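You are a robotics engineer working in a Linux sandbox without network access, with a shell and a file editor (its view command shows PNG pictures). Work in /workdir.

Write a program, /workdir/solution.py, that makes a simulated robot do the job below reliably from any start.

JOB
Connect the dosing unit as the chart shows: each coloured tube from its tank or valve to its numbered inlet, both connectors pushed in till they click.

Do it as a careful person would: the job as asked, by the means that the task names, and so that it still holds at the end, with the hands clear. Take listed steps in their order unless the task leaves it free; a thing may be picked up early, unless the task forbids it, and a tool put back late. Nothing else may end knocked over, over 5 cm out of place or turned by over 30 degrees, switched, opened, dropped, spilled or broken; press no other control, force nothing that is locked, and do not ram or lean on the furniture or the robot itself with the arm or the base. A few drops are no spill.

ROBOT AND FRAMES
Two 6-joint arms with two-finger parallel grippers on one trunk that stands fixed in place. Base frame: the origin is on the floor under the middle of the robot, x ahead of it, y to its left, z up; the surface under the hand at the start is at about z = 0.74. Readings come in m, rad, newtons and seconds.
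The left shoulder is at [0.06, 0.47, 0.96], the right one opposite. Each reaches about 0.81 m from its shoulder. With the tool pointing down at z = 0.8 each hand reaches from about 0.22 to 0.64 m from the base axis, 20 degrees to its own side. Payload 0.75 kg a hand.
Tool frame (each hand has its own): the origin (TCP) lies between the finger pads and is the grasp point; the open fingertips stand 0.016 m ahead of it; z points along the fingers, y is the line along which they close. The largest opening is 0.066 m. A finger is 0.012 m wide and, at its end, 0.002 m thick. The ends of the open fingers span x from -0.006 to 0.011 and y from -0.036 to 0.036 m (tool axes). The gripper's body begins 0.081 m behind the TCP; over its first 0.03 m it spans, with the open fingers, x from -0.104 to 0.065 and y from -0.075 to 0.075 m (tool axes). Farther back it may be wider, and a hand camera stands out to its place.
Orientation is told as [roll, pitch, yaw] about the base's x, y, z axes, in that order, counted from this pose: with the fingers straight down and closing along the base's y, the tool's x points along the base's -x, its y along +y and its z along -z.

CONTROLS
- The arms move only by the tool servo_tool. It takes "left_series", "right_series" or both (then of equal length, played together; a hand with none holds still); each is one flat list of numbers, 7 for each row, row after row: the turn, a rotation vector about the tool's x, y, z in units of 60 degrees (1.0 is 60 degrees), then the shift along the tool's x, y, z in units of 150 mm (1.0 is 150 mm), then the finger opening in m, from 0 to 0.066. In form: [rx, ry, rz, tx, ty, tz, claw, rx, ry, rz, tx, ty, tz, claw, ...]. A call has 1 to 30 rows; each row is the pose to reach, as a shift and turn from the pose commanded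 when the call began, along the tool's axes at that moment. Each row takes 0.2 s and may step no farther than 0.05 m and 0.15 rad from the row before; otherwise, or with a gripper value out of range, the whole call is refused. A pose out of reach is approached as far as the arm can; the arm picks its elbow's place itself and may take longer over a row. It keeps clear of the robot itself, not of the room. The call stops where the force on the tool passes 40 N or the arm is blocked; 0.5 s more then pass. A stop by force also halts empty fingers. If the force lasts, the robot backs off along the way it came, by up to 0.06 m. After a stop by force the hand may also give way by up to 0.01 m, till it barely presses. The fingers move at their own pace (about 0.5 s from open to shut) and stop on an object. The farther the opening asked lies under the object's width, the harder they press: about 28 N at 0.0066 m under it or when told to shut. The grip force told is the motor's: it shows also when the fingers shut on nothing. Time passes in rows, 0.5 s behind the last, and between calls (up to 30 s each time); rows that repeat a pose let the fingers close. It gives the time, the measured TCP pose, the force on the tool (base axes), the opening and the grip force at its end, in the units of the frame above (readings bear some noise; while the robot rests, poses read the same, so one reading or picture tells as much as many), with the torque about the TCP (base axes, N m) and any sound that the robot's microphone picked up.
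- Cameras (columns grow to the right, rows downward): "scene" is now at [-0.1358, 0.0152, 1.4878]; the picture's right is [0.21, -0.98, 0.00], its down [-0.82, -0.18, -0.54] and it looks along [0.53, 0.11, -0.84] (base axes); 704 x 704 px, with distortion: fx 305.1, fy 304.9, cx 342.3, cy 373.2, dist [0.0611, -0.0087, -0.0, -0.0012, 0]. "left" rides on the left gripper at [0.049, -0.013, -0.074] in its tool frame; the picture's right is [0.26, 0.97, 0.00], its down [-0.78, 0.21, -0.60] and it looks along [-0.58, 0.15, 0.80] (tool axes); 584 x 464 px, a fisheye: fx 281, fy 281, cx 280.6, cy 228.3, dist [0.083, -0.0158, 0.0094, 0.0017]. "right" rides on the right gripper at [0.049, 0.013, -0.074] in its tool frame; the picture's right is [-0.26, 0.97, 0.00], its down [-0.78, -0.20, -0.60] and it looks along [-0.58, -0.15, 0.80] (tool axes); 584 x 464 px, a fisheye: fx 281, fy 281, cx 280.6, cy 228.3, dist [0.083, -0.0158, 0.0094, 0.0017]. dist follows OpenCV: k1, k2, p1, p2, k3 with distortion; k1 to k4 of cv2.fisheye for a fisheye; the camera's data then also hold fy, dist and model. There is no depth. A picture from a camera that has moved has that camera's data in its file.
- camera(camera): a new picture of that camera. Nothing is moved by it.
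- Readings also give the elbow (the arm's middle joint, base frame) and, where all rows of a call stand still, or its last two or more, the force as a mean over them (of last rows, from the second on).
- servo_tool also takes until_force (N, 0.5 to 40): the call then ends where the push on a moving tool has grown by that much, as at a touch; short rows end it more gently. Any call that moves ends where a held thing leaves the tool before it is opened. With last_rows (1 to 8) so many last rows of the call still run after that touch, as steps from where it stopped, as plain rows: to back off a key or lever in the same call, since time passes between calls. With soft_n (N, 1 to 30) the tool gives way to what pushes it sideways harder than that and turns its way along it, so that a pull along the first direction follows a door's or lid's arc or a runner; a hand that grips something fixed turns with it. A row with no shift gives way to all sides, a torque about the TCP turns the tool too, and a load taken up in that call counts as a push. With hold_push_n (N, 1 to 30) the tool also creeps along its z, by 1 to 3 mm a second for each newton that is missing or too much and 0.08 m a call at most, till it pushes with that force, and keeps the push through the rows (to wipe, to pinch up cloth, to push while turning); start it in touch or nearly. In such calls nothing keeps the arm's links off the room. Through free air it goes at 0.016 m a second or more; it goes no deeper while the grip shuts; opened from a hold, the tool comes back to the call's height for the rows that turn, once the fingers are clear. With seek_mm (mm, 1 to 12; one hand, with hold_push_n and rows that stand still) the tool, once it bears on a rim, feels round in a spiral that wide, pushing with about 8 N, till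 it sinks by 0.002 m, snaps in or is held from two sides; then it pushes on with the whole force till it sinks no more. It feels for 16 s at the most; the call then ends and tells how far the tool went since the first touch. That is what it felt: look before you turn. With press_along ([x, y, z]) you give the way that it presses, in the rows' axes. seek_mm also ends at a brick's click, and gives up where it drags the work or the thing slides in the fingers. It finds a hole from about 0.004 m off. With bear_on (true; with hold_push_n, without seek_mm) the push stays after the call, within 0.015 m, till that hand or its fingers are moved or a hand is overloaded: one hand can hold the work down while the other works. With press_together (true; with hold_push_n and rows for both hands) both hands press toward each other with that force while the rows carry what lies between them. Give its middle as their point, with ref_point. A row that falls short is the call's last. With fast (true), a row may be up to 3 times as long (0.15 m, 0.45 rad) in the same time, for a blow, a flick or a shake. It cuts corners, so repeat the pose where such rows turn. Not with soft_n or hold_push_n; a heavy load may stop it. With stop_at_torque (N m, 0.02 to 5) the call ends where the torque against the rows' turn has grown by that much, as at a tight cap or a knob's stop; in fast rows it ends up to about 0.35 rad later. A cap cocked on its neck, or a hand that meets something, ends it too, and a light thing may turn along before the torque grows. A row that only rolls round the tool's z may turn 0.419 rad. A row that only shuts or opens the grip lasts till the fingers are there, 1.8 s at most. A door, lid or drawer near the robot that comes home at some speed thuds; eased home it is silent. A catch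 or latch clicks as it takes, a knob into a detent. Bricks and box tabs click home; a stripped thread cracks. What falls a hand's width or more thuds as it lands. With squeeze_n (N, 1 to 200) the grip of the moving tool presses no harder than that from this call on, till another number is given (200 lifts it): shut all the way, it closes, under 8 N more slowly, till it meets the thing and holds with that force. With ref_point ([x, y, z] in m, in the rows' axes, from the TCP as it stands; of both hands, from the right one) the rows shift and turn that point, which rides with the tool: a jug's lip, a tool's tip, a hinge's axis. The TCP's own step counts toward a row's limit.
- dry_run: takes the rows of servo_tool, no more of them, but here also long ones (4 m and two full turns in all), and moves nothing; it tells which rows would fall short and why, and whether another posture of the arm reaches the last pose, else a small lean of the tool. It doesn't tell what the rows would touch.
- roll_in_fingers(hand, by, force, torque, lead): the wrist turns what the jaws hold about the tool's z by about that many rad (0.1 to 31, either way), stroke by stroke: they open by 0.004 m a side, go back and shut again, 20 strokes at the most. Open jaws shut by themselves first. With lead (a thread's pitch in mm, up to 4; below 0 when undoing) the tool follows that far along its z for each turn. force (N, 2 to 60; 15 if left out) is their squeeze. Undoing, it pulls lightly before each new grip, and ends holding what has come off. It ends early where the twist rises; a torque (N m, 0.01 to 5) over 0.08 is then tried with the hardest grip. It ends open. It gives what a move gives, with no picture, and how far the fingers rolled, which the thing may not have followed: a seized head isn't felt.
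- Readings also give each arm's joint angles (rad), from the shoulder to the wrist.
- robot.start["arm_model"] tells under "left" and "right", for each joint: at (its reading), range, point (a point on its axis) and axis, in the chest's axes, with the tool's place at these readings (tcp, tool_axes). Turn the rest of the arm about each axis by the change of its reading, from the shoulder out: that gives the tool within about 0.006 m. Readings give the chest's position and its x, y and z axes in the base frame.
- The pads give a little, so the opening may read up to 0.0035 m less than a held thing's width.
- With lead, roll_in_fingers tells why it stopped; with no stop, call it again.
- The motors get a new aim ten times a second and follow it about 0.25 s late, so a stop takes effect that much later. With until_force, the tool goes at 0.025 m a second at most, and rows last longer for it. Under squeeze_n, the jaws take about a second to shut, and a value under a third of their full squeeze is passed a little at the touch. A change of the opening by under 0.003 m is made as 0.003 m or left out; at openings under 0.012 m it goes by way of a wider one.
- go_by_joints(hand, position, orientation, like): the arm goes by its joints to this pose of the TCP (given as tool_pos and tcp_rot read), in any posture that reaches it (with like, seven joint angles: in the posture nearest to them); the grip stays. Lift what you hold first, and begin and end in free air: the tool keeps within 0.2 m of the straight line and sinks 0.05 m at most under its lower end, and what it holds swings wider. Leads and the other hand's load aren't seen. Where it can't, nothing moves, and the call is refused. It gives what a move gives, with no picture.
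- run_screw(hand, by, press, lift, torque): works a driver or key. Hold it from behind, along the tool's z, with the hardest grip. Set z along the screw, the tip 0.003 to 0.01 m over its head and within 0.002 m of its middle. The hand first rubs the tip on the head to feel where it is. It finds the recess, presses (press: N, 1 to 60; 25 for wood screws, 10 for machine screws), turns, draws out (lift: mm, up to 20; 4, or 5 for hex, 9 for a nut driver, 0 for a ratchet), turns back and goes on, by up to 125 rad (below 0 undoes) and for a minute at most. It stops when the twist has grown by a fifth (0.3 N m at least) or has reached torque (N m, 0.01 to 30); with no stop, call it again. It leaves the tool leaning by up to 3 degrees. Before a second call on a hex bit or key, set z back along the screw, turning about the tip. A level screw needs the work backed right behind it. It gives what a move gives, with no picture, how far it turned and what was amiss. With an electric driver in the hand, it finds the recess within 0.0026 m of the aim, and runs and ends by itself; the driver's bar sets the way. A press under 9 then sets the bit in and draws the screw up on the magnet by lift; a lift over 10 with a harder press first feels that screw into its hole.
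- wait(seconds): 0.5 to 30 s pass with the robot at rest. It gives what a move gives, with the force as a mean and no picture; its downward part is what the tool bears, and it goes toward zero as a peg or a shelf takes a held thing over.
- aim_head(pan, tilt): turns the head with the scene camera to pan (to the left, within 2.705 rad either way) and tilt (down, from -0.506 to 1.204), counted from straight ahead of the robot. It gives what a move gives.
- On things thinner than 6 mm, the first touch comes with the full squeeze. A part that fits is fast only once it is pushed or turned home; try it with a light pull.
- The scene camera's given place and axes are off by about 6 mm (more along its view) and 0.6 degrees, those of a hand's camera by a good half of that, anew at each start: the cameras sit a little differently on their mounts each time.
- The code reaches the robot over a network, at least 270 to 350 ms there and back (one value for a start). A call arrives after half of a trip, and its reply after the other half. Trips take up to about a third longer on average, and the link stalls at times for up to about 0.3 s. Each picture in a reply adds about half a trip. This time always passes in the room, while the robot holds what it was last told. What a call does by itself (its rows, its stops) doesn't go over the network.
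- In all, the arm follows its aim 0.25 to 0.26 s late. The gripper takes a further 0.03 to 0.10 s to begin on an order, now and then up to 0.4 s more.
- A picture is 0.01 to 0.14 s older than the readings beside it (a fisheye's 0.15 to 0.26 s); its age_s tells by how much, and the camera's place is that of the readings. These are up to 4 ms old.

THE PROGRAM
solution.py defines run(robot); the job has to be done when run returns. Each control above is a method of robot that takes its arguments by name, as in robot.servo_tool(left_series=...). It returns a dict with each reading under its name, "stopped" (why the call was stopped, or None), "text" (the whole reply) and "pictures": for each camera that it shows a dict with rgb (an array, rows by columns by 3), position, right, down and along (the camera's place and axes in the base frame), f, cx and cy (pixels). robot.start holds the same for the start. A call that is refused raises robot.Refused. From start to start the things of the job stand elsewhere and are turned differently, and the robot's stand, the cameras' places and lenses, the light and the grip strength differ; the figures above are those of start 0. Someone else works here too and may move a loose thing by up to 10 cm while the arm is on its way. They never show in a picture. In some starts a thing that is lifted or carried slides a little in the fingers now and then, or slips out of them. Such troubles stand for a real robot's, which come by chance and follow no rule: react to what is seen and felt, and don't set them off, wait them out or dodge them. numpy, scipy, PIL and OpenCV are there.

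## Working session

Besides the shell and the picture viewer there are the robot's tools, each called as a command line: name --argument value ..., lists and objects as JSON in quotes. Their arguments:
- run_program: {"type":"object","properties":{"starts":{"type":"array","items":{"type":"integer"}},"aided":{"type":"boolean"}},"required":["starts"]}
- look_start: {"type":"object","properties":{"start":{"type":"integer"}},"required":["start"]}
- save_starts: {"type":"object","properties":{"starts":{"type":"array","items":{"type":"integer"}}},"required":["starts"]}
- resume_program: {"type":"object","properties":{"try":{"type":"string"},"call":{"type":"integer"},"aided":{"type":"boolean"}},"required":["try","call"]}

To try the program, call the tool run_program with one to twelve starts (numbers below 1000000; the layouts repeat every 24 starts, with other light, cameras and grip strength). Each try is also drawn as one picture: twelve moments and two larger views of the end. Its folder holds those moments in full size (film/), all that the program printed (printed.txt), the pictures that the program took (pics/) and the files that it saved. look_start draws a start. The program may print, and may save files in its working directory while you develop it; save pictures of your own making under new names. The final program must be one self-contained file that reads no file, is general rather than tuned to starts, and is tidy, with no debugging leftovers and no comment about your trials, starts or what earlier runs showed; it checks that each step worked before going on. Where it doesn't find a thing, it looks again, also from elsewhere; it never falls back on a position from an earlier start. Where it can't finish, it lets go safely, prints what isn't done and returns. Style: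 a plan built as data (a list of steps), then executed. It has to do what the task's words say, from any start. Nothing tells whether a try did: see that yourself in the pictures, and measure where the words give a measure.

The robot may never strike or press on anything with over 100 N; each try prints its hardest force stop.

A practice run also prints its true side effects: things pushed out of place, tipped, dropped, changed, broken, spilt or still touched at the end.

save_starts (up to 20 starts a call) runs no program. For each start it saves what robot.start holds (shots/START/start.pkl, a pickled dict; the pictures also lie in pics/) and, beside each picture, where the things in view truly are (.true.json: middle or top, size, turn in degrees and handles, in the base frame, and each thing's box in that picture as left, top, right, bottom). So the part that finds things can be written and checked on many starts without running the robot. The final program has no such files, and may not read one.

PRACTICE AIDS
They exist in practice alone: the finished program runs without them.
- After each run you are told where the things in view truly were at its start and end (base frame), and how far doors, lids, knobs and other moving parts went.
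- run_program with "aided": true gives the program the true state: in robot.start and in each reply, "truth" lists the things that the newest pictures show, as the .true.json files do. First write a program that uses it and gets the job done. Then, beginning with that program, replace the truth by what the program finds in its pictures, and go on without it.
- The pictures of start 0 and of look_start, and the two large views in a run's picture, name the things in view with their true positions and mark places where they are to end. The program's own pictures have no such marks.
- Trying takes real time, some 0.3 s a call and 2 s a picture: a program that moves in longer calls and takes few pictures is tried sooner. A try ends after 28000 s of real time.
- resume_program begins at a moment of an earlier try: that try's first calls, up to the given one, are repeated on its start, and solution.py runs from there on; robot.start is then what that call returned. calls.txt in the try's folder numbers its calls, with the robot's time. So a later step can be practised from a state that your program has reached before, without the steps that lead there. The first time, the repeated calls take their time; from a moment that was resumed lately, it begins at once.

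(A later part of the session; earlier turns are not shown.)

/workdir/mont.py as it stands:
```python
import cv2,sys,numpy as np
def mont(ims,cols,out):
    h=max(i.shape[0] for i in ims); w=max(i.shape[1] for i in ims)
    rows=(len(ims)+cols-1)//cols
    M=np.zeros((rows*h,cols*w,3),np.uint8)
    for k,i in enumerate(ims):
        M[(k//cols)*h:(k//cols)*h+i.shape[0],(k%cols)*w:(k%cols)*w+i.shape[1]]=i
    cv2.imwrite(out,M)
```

View /workdir/v/a.png

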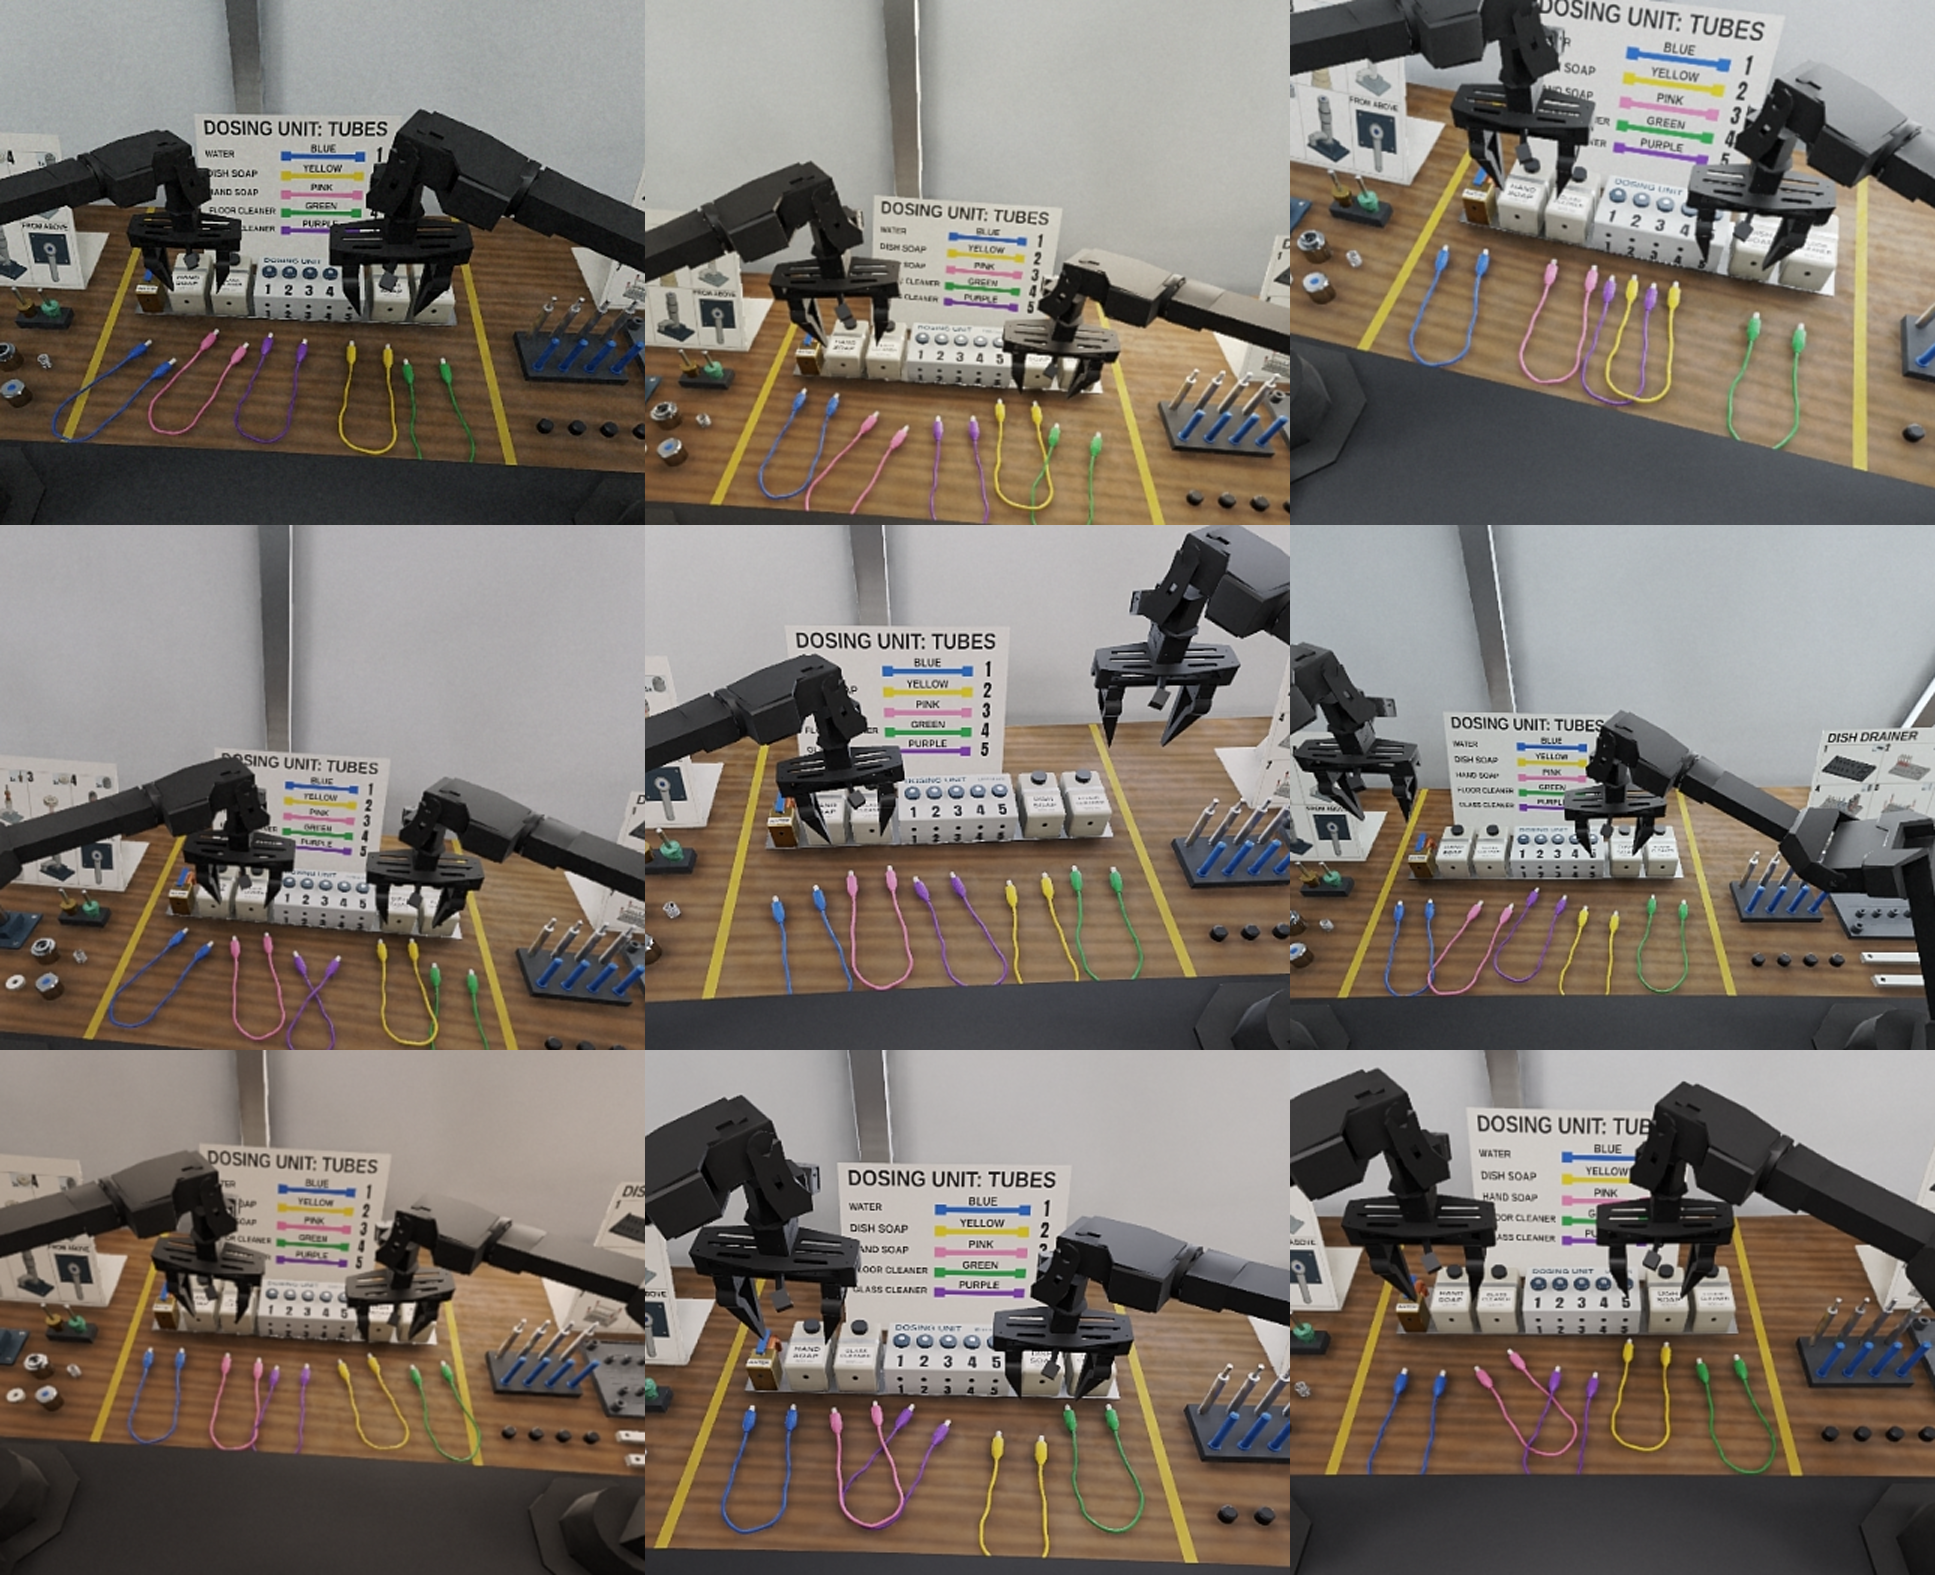

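View /workdir/v/b.png

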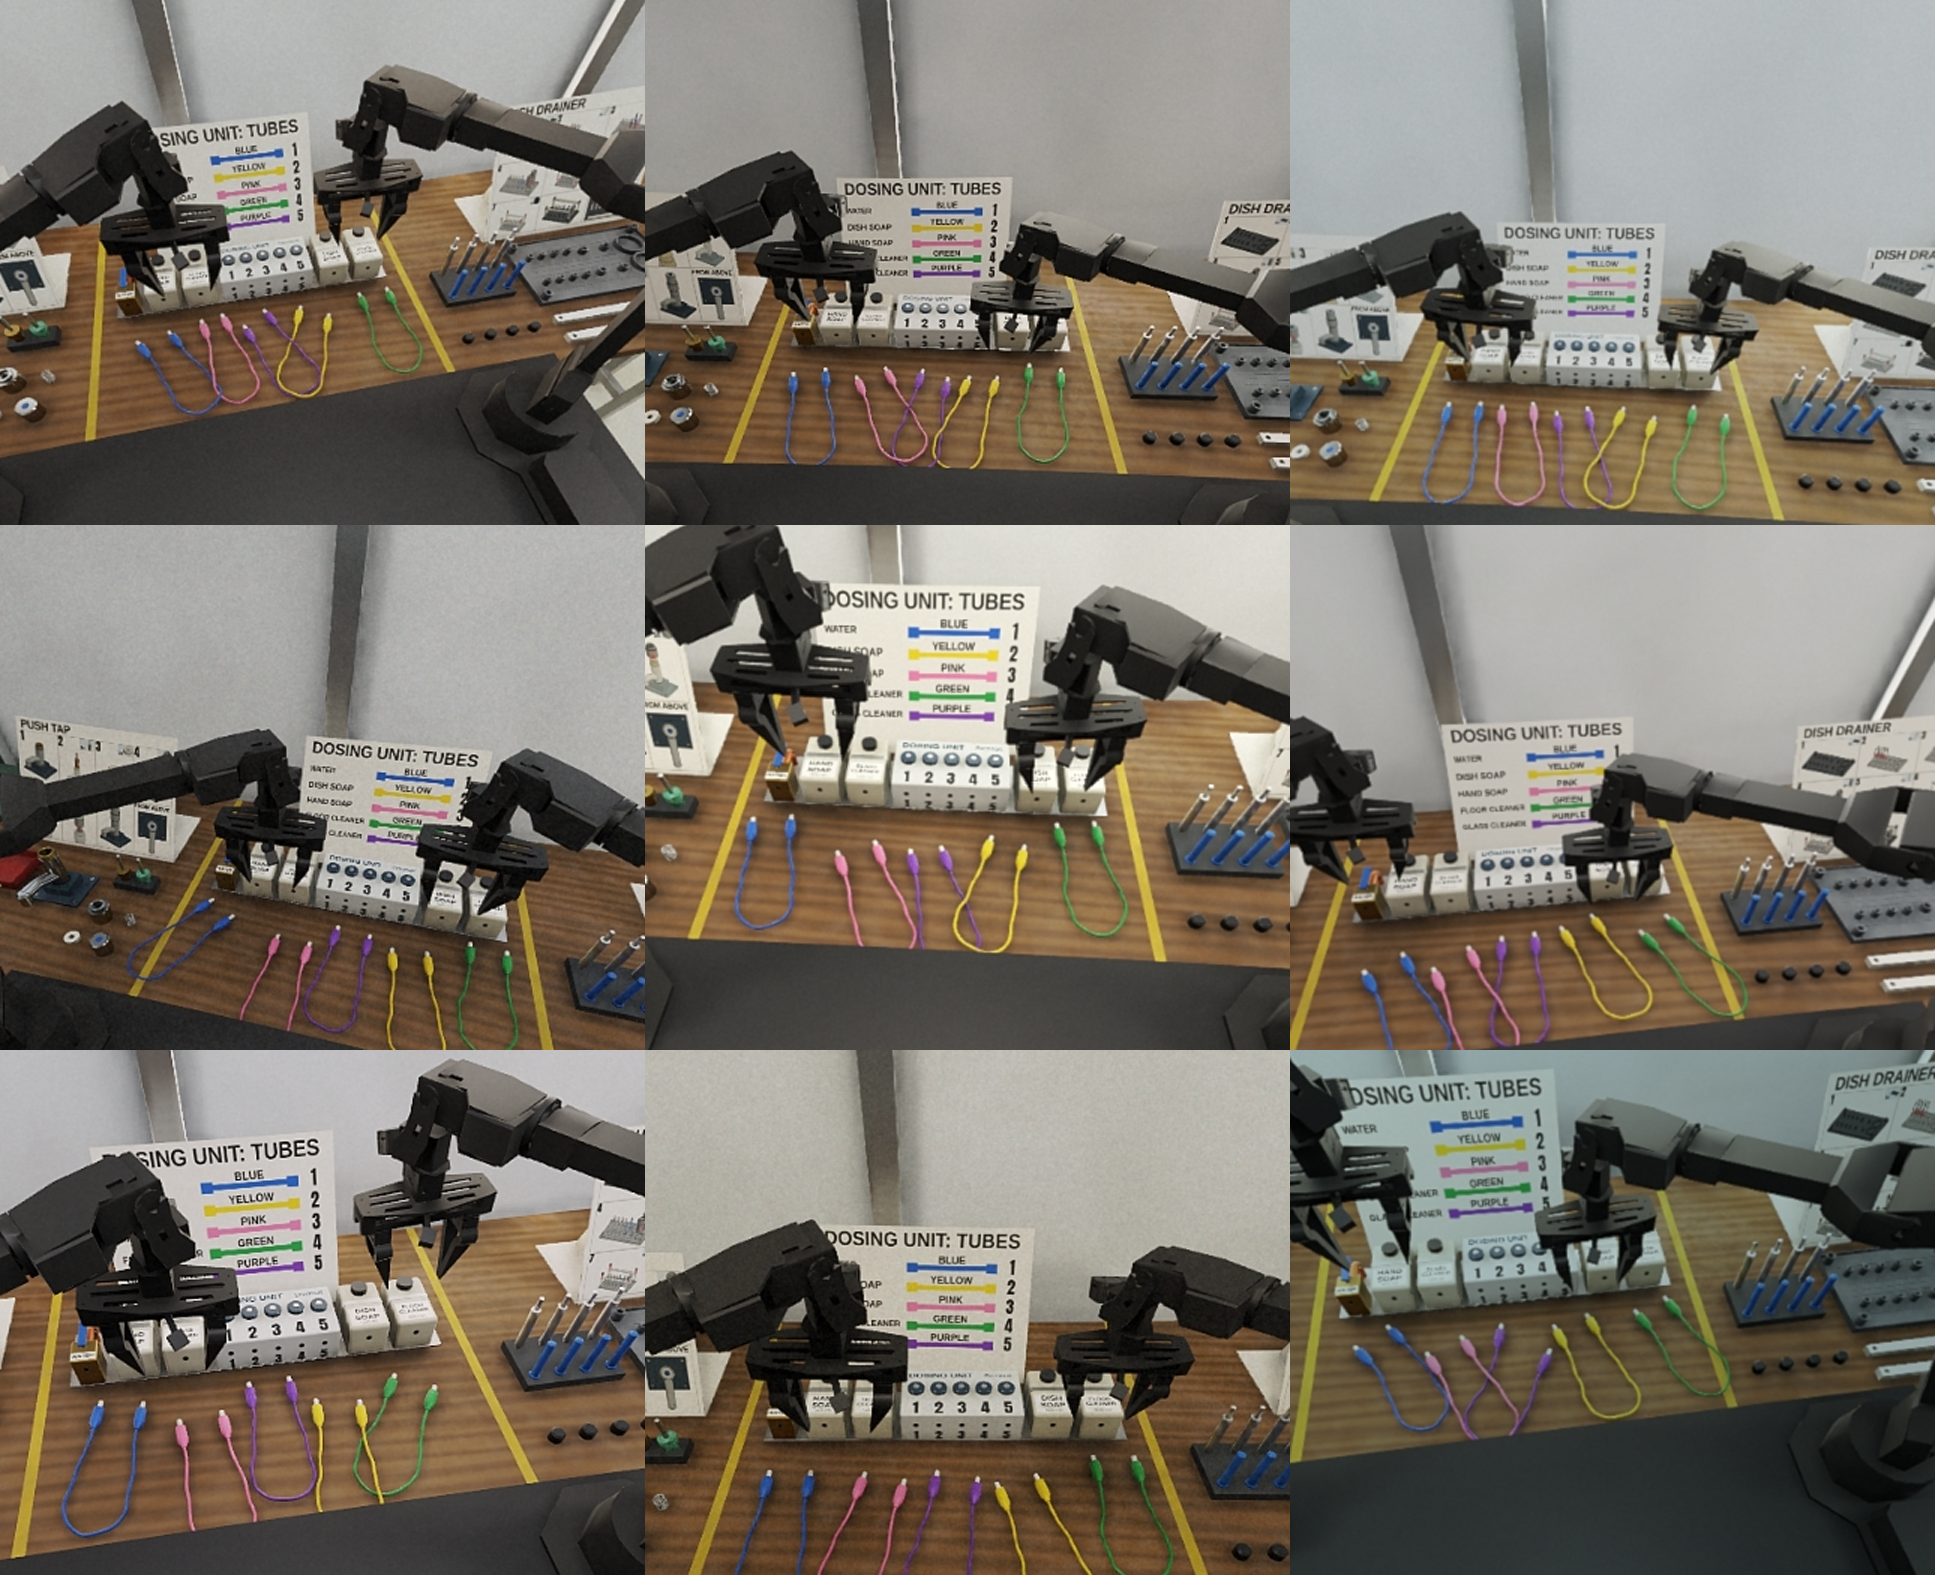

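```bash
cd /workdir
cat > solution.py <<'E'
import numpy as np, pickle, time
from scipy.spatial.transform import Rotation as Rot
R0=np.diag([-1.,1,-1])
def rpy2R(r): return Rot.from_euler('xyz',r).as_matrix()@R0
def ori(pitch,yaw=0): return Rot.from_euler('xyz',[0,-np.radians(pitch),np.radians(yaw)]).as_matrix()@R0
LOG=[]
class Arm:
    def __init__(s,robot,side):
        s.r=robot;s.side=side;s.p=np.array(robot.start[side+'_tool_pos']);s.R=rpy2R(robot.start[side+'_tcp_rot']);s.w=0.066
    def rows(s,p,R,w,step=0.04,hold=0):
        d=s.R.T@(np.array(p)-s.p); rv=Rot.from_matrix(s.R.T@R).as_rotvec()
        n=int(max(1,np.ceil(np.linalg.norm(d)/step),np.ceil(np.linalg.norm(rv)/0.13)))
        out=[]
        for k in list(range(1,n+1))+[n]*hold:
            out+=list(rv*k/n/np.radians(60))+list(d*k/n/0.15)+[w]
        return [float(x) for x in out]
    def go(s,p,R,w=None,step=0.04,hold=0,**kw):
        w=s.w if w is None else w
        t=time.time()
        o=s.r.servo_tool(**{s.side+'_series':s.rows(p,R,w,step,hold)},**kw)
        s.p=np.array(p,float);s.R=R;s.w=w
        e=np.array(o[s.side+'_tool_pos'])-s.p
        er=Rot.from_matrix(rpy2R(o[s.side+'_tcp_rot'])@R.T).as_rotvec()
        print(s.side,'go',np.round(p,3),'err',np.round(e*1000,1),np.round(np.degrees(er),1),'F',o[s.side+'_wrist_force'],o['stopped'],list(o.get('pictures',{})),'t',o['t'],round(time.time()-t,1))
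        LOG.append(o)
        return o
def run(robot):
    L=Arm(robot,'left');Rr=Arm(robot,'right')
    def pic(c):
        o=robot.camera(camera=c);LOG.append(o);return o
    o=Rr.go([0.3,-0.4,0.95],ori(0));print(o['text'])
    o=L.go([0.3,0.45,0.95],ori(0))
    print(pic('scene')['text'])
    for p,a,y in [([0.40,0.2,0.88],20,0),([0.42,0.25,0.82],30,0),([0.47,0.25,0.80],30,0),([0.47,0.15,0.80],30,0),([0.42,0.1,0.82],30,0),([0.47,0.06,0.80],30,0),([0.45,0.06,0.80],45,0),([0.43,0.12,0.80],0,0)]:
        L.go(p,ori(a,y),hold=2);pic('left')
    print(robot.dry_run(left_series=L.rows([0.55,-0.1,0.78],ori(30),0.066))['text'])
    L.go([0.3,0.45,0.95],ori(0))
    for p,a,y in [([0.40,-0.1,0.88],20,0),([0.42,-0.15,0.82],30,0),([0.47,-0.12,0.80],30,0),([0.47,0.0,0.80],30,0),([0.42,0.0,0.82],30,0)]:
        Rr.go(p,ori(a,y),hold=2);pic('right')
    pickle.dump(LOG,open('log.pkl','wb'))
E
```

```text
(no output)
```

run_program --starts '[0]' --aided true

```text
start 0: the program ran to its end; ended at 41 s after 31 calls; force stops 0; side effects: none; picture: runs/003_start0/film.png
truly, at the start (base frame, m): green tube middle [0.308, -0.241, 0.743]; green connector middle [0.439, -0.217, 0.748], turned -95.0 degrees; green connector middle [0.432, -0.289, 0.748], turned -95.0 degrees; pink tube middle [0.335, 0.169, 0.743]; pink connector middle [0.466, 0.192, 0.748], turned -96.0 degrees; pink connector middle [0.459, 0.121, 0.748], turned -96.0 degrees; blue tube middle [0.322, 0.347, 0.743]; blue connector middle [0.455, 0.346, 0.748], turned -106.0 degrees; blue connector middle [0.435, 0.277, 0.748], turned -106.0 degrees; yellow tube middle [0.337, -0.13, 0.743]; yellow connector middle [0.465, -0.096, 0.748], turned -91.0 degrees; yellow connector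 middle [0.464, -0.168, 0.748], turned -91.0 degrees; purple tube middle [0.322, 0.029, 0.743]; purple connector middle [0.45, 0.067, 0.748], turned -89.0 degrees; purple connector middle [0.451, -0.005, 0.748], turned -89.0 degrees; return spring middle [0.386, 0.51, 0.751], turned -90.0 degrees
truly, at the end (base frame, m): green tube middle [0.308, -0.241, 0.743]; green connector middle [0.439, -0.217, 0.748], turned -95.0 degrees; green connector middle [0.432, -0.289, 0.748], turned -95.0 degrees; pink tube middle [0.335, 0.169, 0.743]; pink connector middle [0.466, 0.192, 0.748], turned -96.0 degrees; pink connector middle [0.459, 0.121, 0.748], turned -96.0 degrees; blue tube middle [0.322, 0.347, 0.743]; blue connector middle [0.455, 0.346, 0.748], turned -106.0 degrees; blue connector middle [0.435, 0.277, 0.748], turned -106.0 degrees; yellow tube middle [0.337, -0.13, 0.743]; yellow connector middle [0.465, -0.096, 0.748], turned -91.0 degrees; yellow connector middle [0.464, -0.168, 0.748], turned -91.0 degrees; purple tube middle [0.322, 0.029, 0.743]; purple connector middle [0.45, 0.067, 0.748], turned -89.0 degrees; purple connector middle [0.451, -0.005, 0.748], turned -89.0 degrees; push cap middle [0.306, 0.53, 0.758], turned -90.0 degrees
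_tool_pos: [0.3643, 0.2034, 1.0264]
left_tcp_rot: [0.011, 0.012, -0.004]
left_wrist_force: [-0.2, 0.0, -0.2]
left_moment: [0.01, -0.06, -0.02]
left_gripper_width: 0.066
left_gripper_force: 0.0
left_joint angles: [0.719, 0.166, 0.0, 1.471, 0.0, 1.52, 0.716]
left_elbow: [0.142, 0.3988, 1.2462]
right_tool_pos: [0.3027, -0.4001, 0.9506]
right_tcp_rot: [0.005, 0.009, 0.003]
right_wrist_force: [3.3, 0.8, 0.3]
right_moment: [-0.04, 0.11, 0.04]
right_gripper_width: 0.066
right_gripper_force: 0.1
right_joint angles: [0.274, -0.272, 0.0, 2.234, 0.009, 1.185, 0.267]
right_elbow: [0.0379, -0.4758, 1.265]
right joints allow a turn about the tool's z of: [2.793, -3.316]
chest position: [0.0, 0.0001, 0.9601]
chest axes: [[1.0, 0.0, 0.0], [0.0, 1.0, 0.0], [0.0, 0.0, 1.0]]
head pan, tilt: [0.211, 1.002]
left go [0.3  0.45 0.95] err [0.4 0.1 0.9] [-0.3  0.5  0.1] F [3.9, 0.8, 0.1] None [] t 4.6 1.7
taken
left go [0.4  0.2  0.88] err [-2.   0.7  1.1] [0.  0.1 0. ] F [-1.8, 2.4, 0.5] None [] t 7.8 2.2
left go [0.42 0.25 0.82] err [ 3.3 -1.9  5.8] [-0.6 -0.5  0.3] F [-0.3, -0.5, 1.8] None [] t 10.2 1.3
left go [0.47 0.25 0.8 ] err [-2.7  0.3  3.7] [-0.1  0.   0.3] F [-1.9, 1.5, 1.8] None [] t 12.5 1.5
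left go [0.47 0.15 0.8 ] err [-0.9  0.5 -0.7] [-0.1  0.1 -0.1] F [-2.1, 3.9, 1.2] None [] t 14.9 1.3
left go [0.42 0.1  0.82] err [ -2.6   3.2 -11.7] [ 1.3  0.9 -0.5] F [-0.2, -0.1, -2.4] None [] t 17.1 1.6
left go [0.47 0.06 0.8 ] err [-1.4 -0.4  5.4] [-0.  -0.  -0.1] F [-4.0, 4.7, 1.7] None [] t 19.3 1.8
left go [0.45 0.06 0.8 ] err [-0.2  1.8 -9.2] [0.8 0.5 0.1] F [3.1, -3.9, -3.2] None [] t 21.7 1.6
left go [0.43 0.12 0.8 ] err [-0.9  0.2  1.4] [ 0.  -0.2  0. ] F [-3.8, 3.8, 0.1] None [] t 24.9 2.1
left hand would fall short: row 4, 5, 6, 7 (row 4: joint 2 at its end (1 is at the shoulder); short by 0.011 m and 0.017 rad; no clear posture reaches the last pose from here)
left go [0.3  0.45 0.95] err [ 2.6 -2.7 -0.9] [-0.5 -0.2 -0. ] F [2.6, 0.1, 0.0] None [] t 28.6 1.9
right go [ 0.4  -0.1   0.88] err [-2.3  1.2 -0.5] [0.2 0.2 0.1] F [-2.7, -3.9, -0.2] None [] t 31.7 3.2
right go [ 0.42 -0.15  0.82] err [0.7 5.7 4.6] [ 0.8 -0.1  0.1] F [0.6, 0.2, 2.2] None [] t 34.1 1.4
right go [ 0.47 -0.12  0.8 ] err [-0.8  3.7  2.2] [0.2 0.2 0.2] F [-2.8, -4.5, 0.9] None [] t 36.2 1.2
right go [0.47 0.   0.8 ] err [-3.1  2.2  0.2] [-0.1  0.2  0.1] F [-4.6, -6.1, 0.5] None [] t 38.6 1.8
right go [0.42 0.   0.82] err [  0.3  -1.8 -13.9] [-1.2  0.9  0.2] F [3.8, 8.1, -1.8] None [] t 40.8 1.7
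```

```bash
cd /workdir; ls runs/003_start0 runs/003_start0/pics; head -5 runs/003_start0/calls.txt | cut -c1-300;  python3 -c "
from mont import *
import glob
f=sorted(glob.glob('runs/003_start0/pics/*_left.png'))[-8:]+sorted(glob.glob('runs/003_start0/pics/*_right.png'))[-4:]
print(f)
ims=[cv2.rotate(cv2.imread(x),cv2.ROTATE_180) for x in f]
mont(ims,3,'v/a.png')
"
```

```text
runs/003_start0:
calls.txt
film
film.png
log.pkl
pics
printed.txt
solution.py

runs/003_start0/pics:
000_left.json
000_left.png
000_right.json
000_right.png
000_scene.json
000_scene.png
003_scene.json
003_scene.png
005_left.json
005_left.png
008_left.json
008_left.png
010_left.json
010_left.png
012_left.json
012_left.png
015_left.json
015_left.png
017_left.json
017_left.png
020_left.json
020_left.png
022_left.json
022_left.png
027_right.json
027_right.png
030_right.json
030_right.png
032_right.json
032_right.png
034_right.json
034_right.png
037_right.json
037_right.png
1 2.3 s servo_tool
2 4.6 s servo_tool
3 5.0 s camera
4 7.8 s servo_tool
5 8.2 s camera
['runs/003_start0/pics/005_left.png', 'runs/003_start0/pics/008_left.png', 'runs/003_start0/pics/010_left.png', 'runs/003_start0/pics/012_left.png', 'runs/003_start0/pics/015_left.png', 'runs/003_start0/pics/017_left.png', 'runs/003_start0/pics/020_left.png', 'runs/003_start0/pics/022_left.png', 'runs/003_start0/pics/030_right.png', 'runs/003_start0/pics/032_right.png', 'runs/003_start0/pics/034_right.png', 'runs/003_start0/pics/037_right.png']
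```

View /workdir/v/a.png

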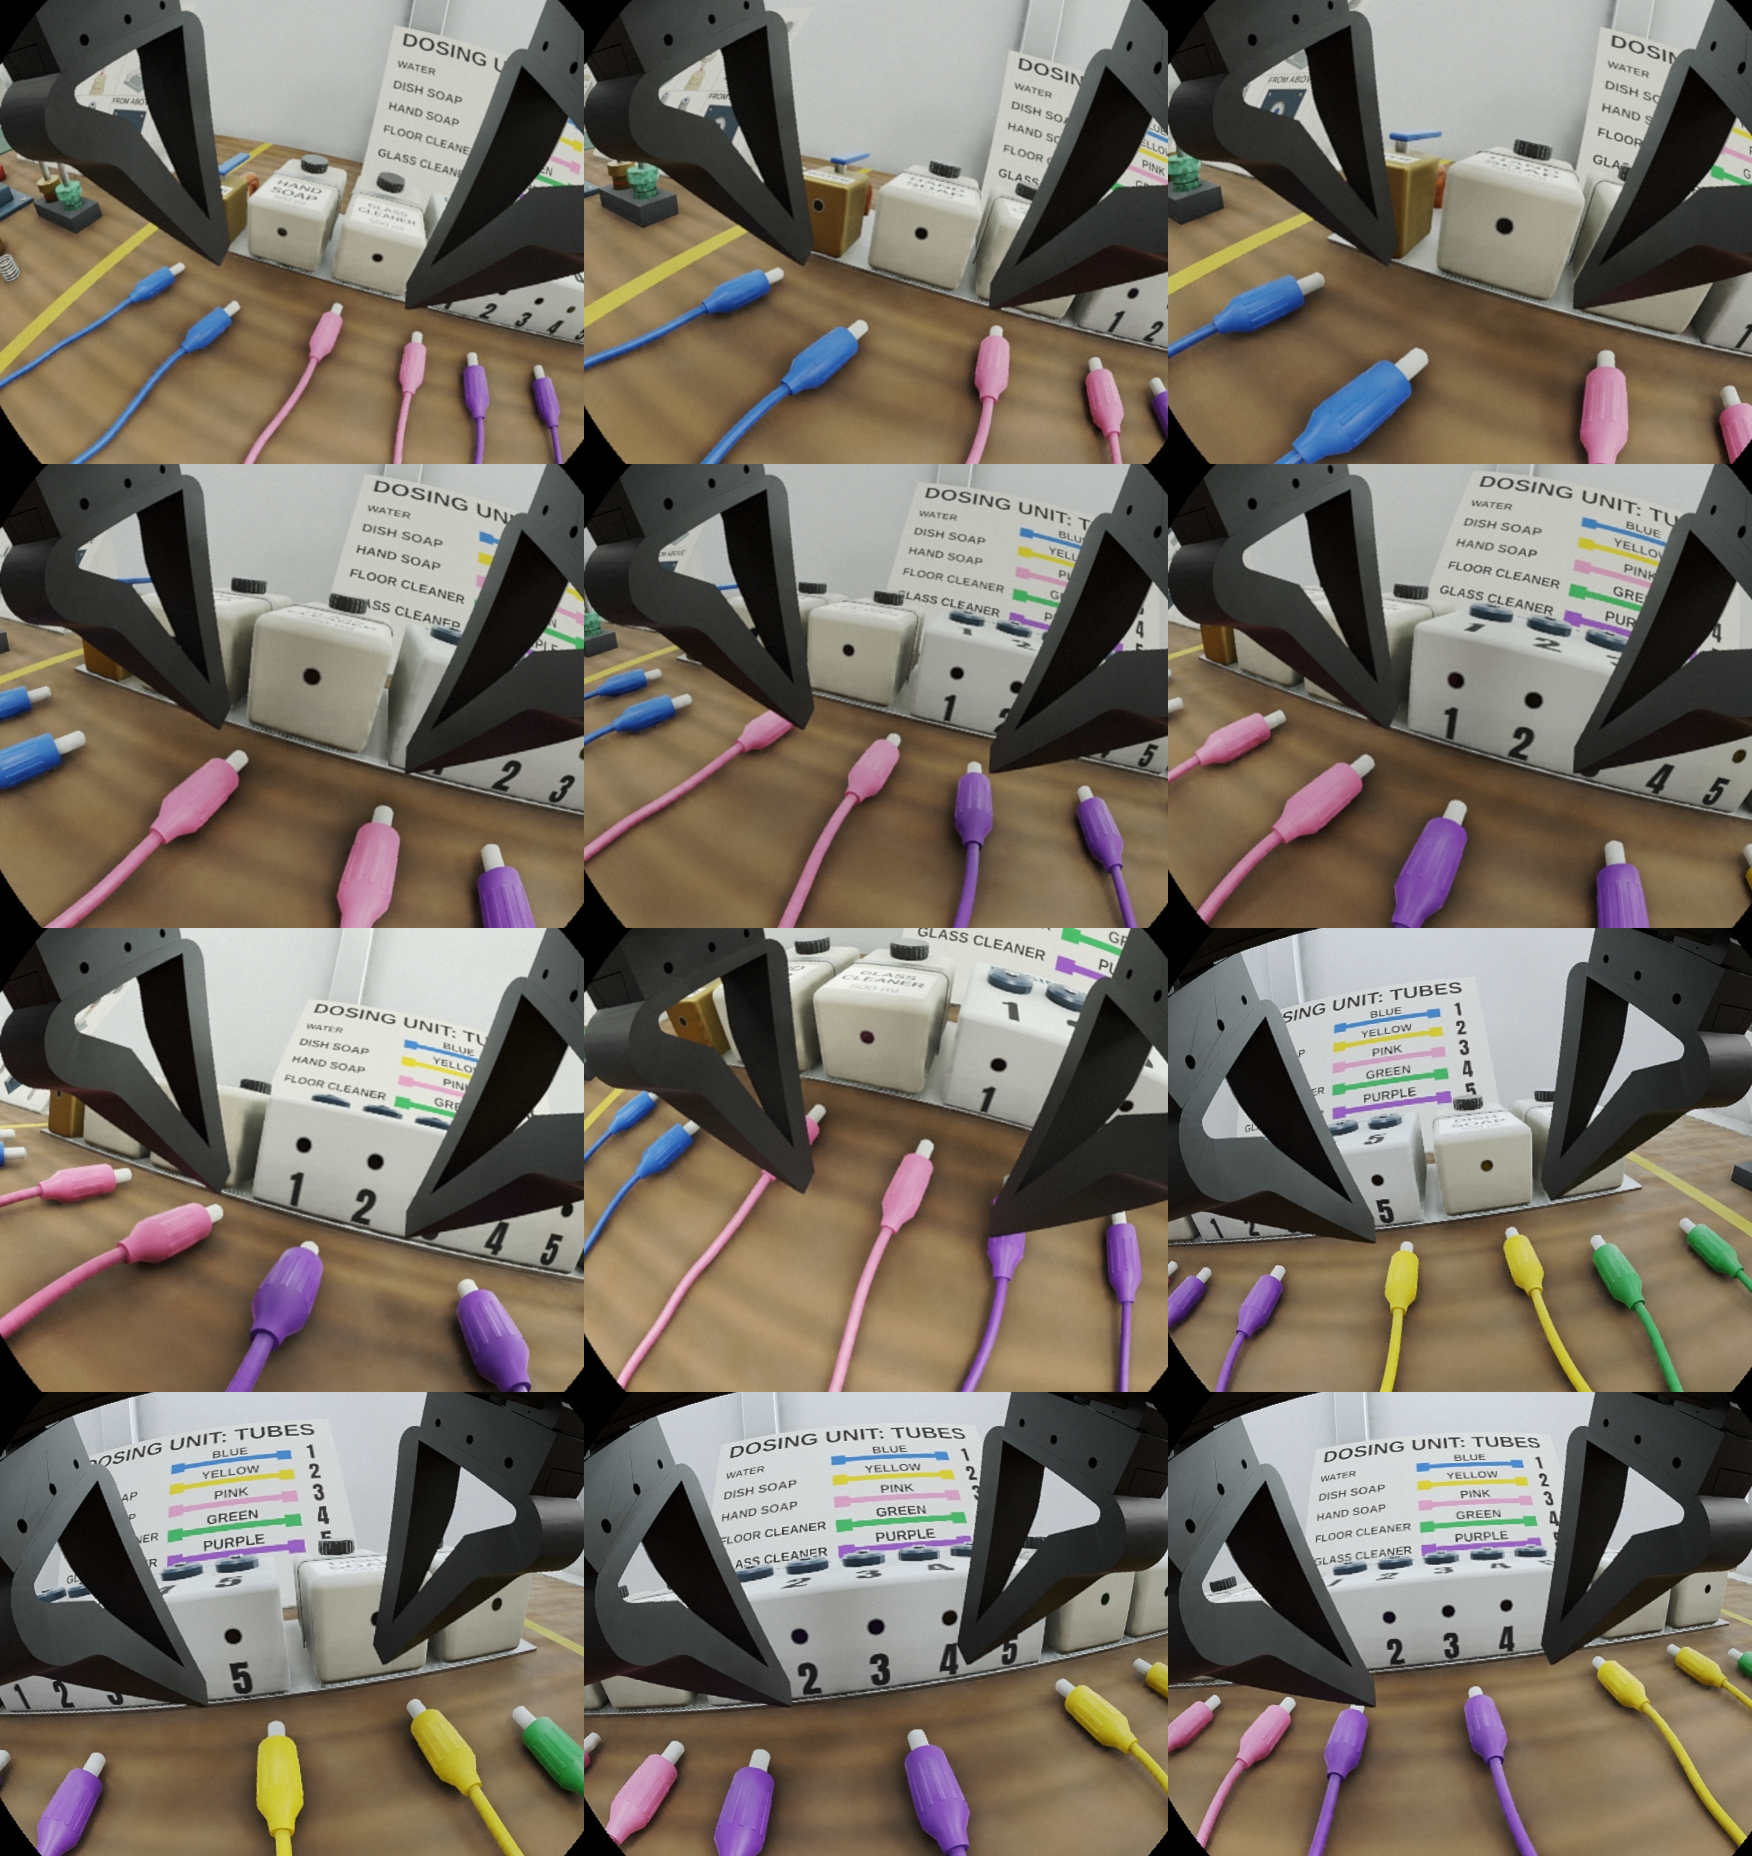

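```bash
cd /workdir; python3 -c "
from mont import *
r='runs/003_start0/pics/'
a=cv2.rotate(cv2.imread(r+'010_left.png'),cv2.ROTATE_180)
b=cv2.rotate(cv2.imread(r+'020_left.png'),cv2.ROTATE_180)
s=cv2.imread(r+'003_scene.png')
up=lambda x,f:cv2.resize(x,None,fx=f,fy=f,interpolation=cv2.INTER_CUBIC)
mont([up(a[330:464,90:290],4),up(b[180:314,100:400],2.66),up(s[260:440,230:510],2.85),up(a[130:300,200:450],3.1)],2,'v/a.png')
"; python3 - <<'E'
import pickle
L=pickle.load(open('/workdir/runs/003_start0/log.pkl','rb'))
print(L[0].keys()); print(L[4].keys()); print(L[4]['truth'][:2]); print({k:v for k,v in L[4]['pictures']['left'].items() if k!='rgb'})
E
```

```text
dict_keys(['stopped', 'text', 't', 'left_tool_pos', 'left_tcp_rot', 'left_wrist_force', 'left_moment', 'left_gripper_width', 'left_gripper_force', 'left_joint angles', 'left_elbow', 'right_tool_pos', 'right_tcp_rot', 'right_wrist_force', 'right_moment', 'right_gripper_width', 'right_gripper_force', 'right_joint angles', 'right_elbow', "right joints allow a turn about the tool's z of", 'chest position', 'chest axes', 'head pan, tilt', 'truth', 'pictures'])
dict_keys(['stopped', 'text', 'taken', 'truth', 'pictures'])
[{'name': 'green tube', 'centre': [0.308, -0.241, 0.743], 'corners': [[0.235, -0.209, 0.742], [0.24, -0.267, 0.742], [0.405, -0.286, 0.748], [0.412, -0.214, 0.748]], 'top_z': 0.748}, {'name': 'green connector', 'centre': [0.439, -0.217, 0.748], 'size': [0.017, 0.017, 0.058], 'yaw': -95.0, 'tilt': 90, 'foot_top_z': [0.74, 0.757]}]
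{'position': array([0.327 , 0.1874, 0.9341]), 'right': array([-0.24  ,  0.9669, -0.0873]), 'down': array([0.5267, 0.2052, 0.8249]), 'along': array([ 0.8155,  0.1521, -0.5585]), 'f': 281.0, 'cx': 280.6, 'cy': 228.3, 'fy': 281.0, 'dist': array([ 0.083 , -0.0158,  0.0094,  0.0017]), 'model': 'fisheye', 'age_s': 0.248}
```

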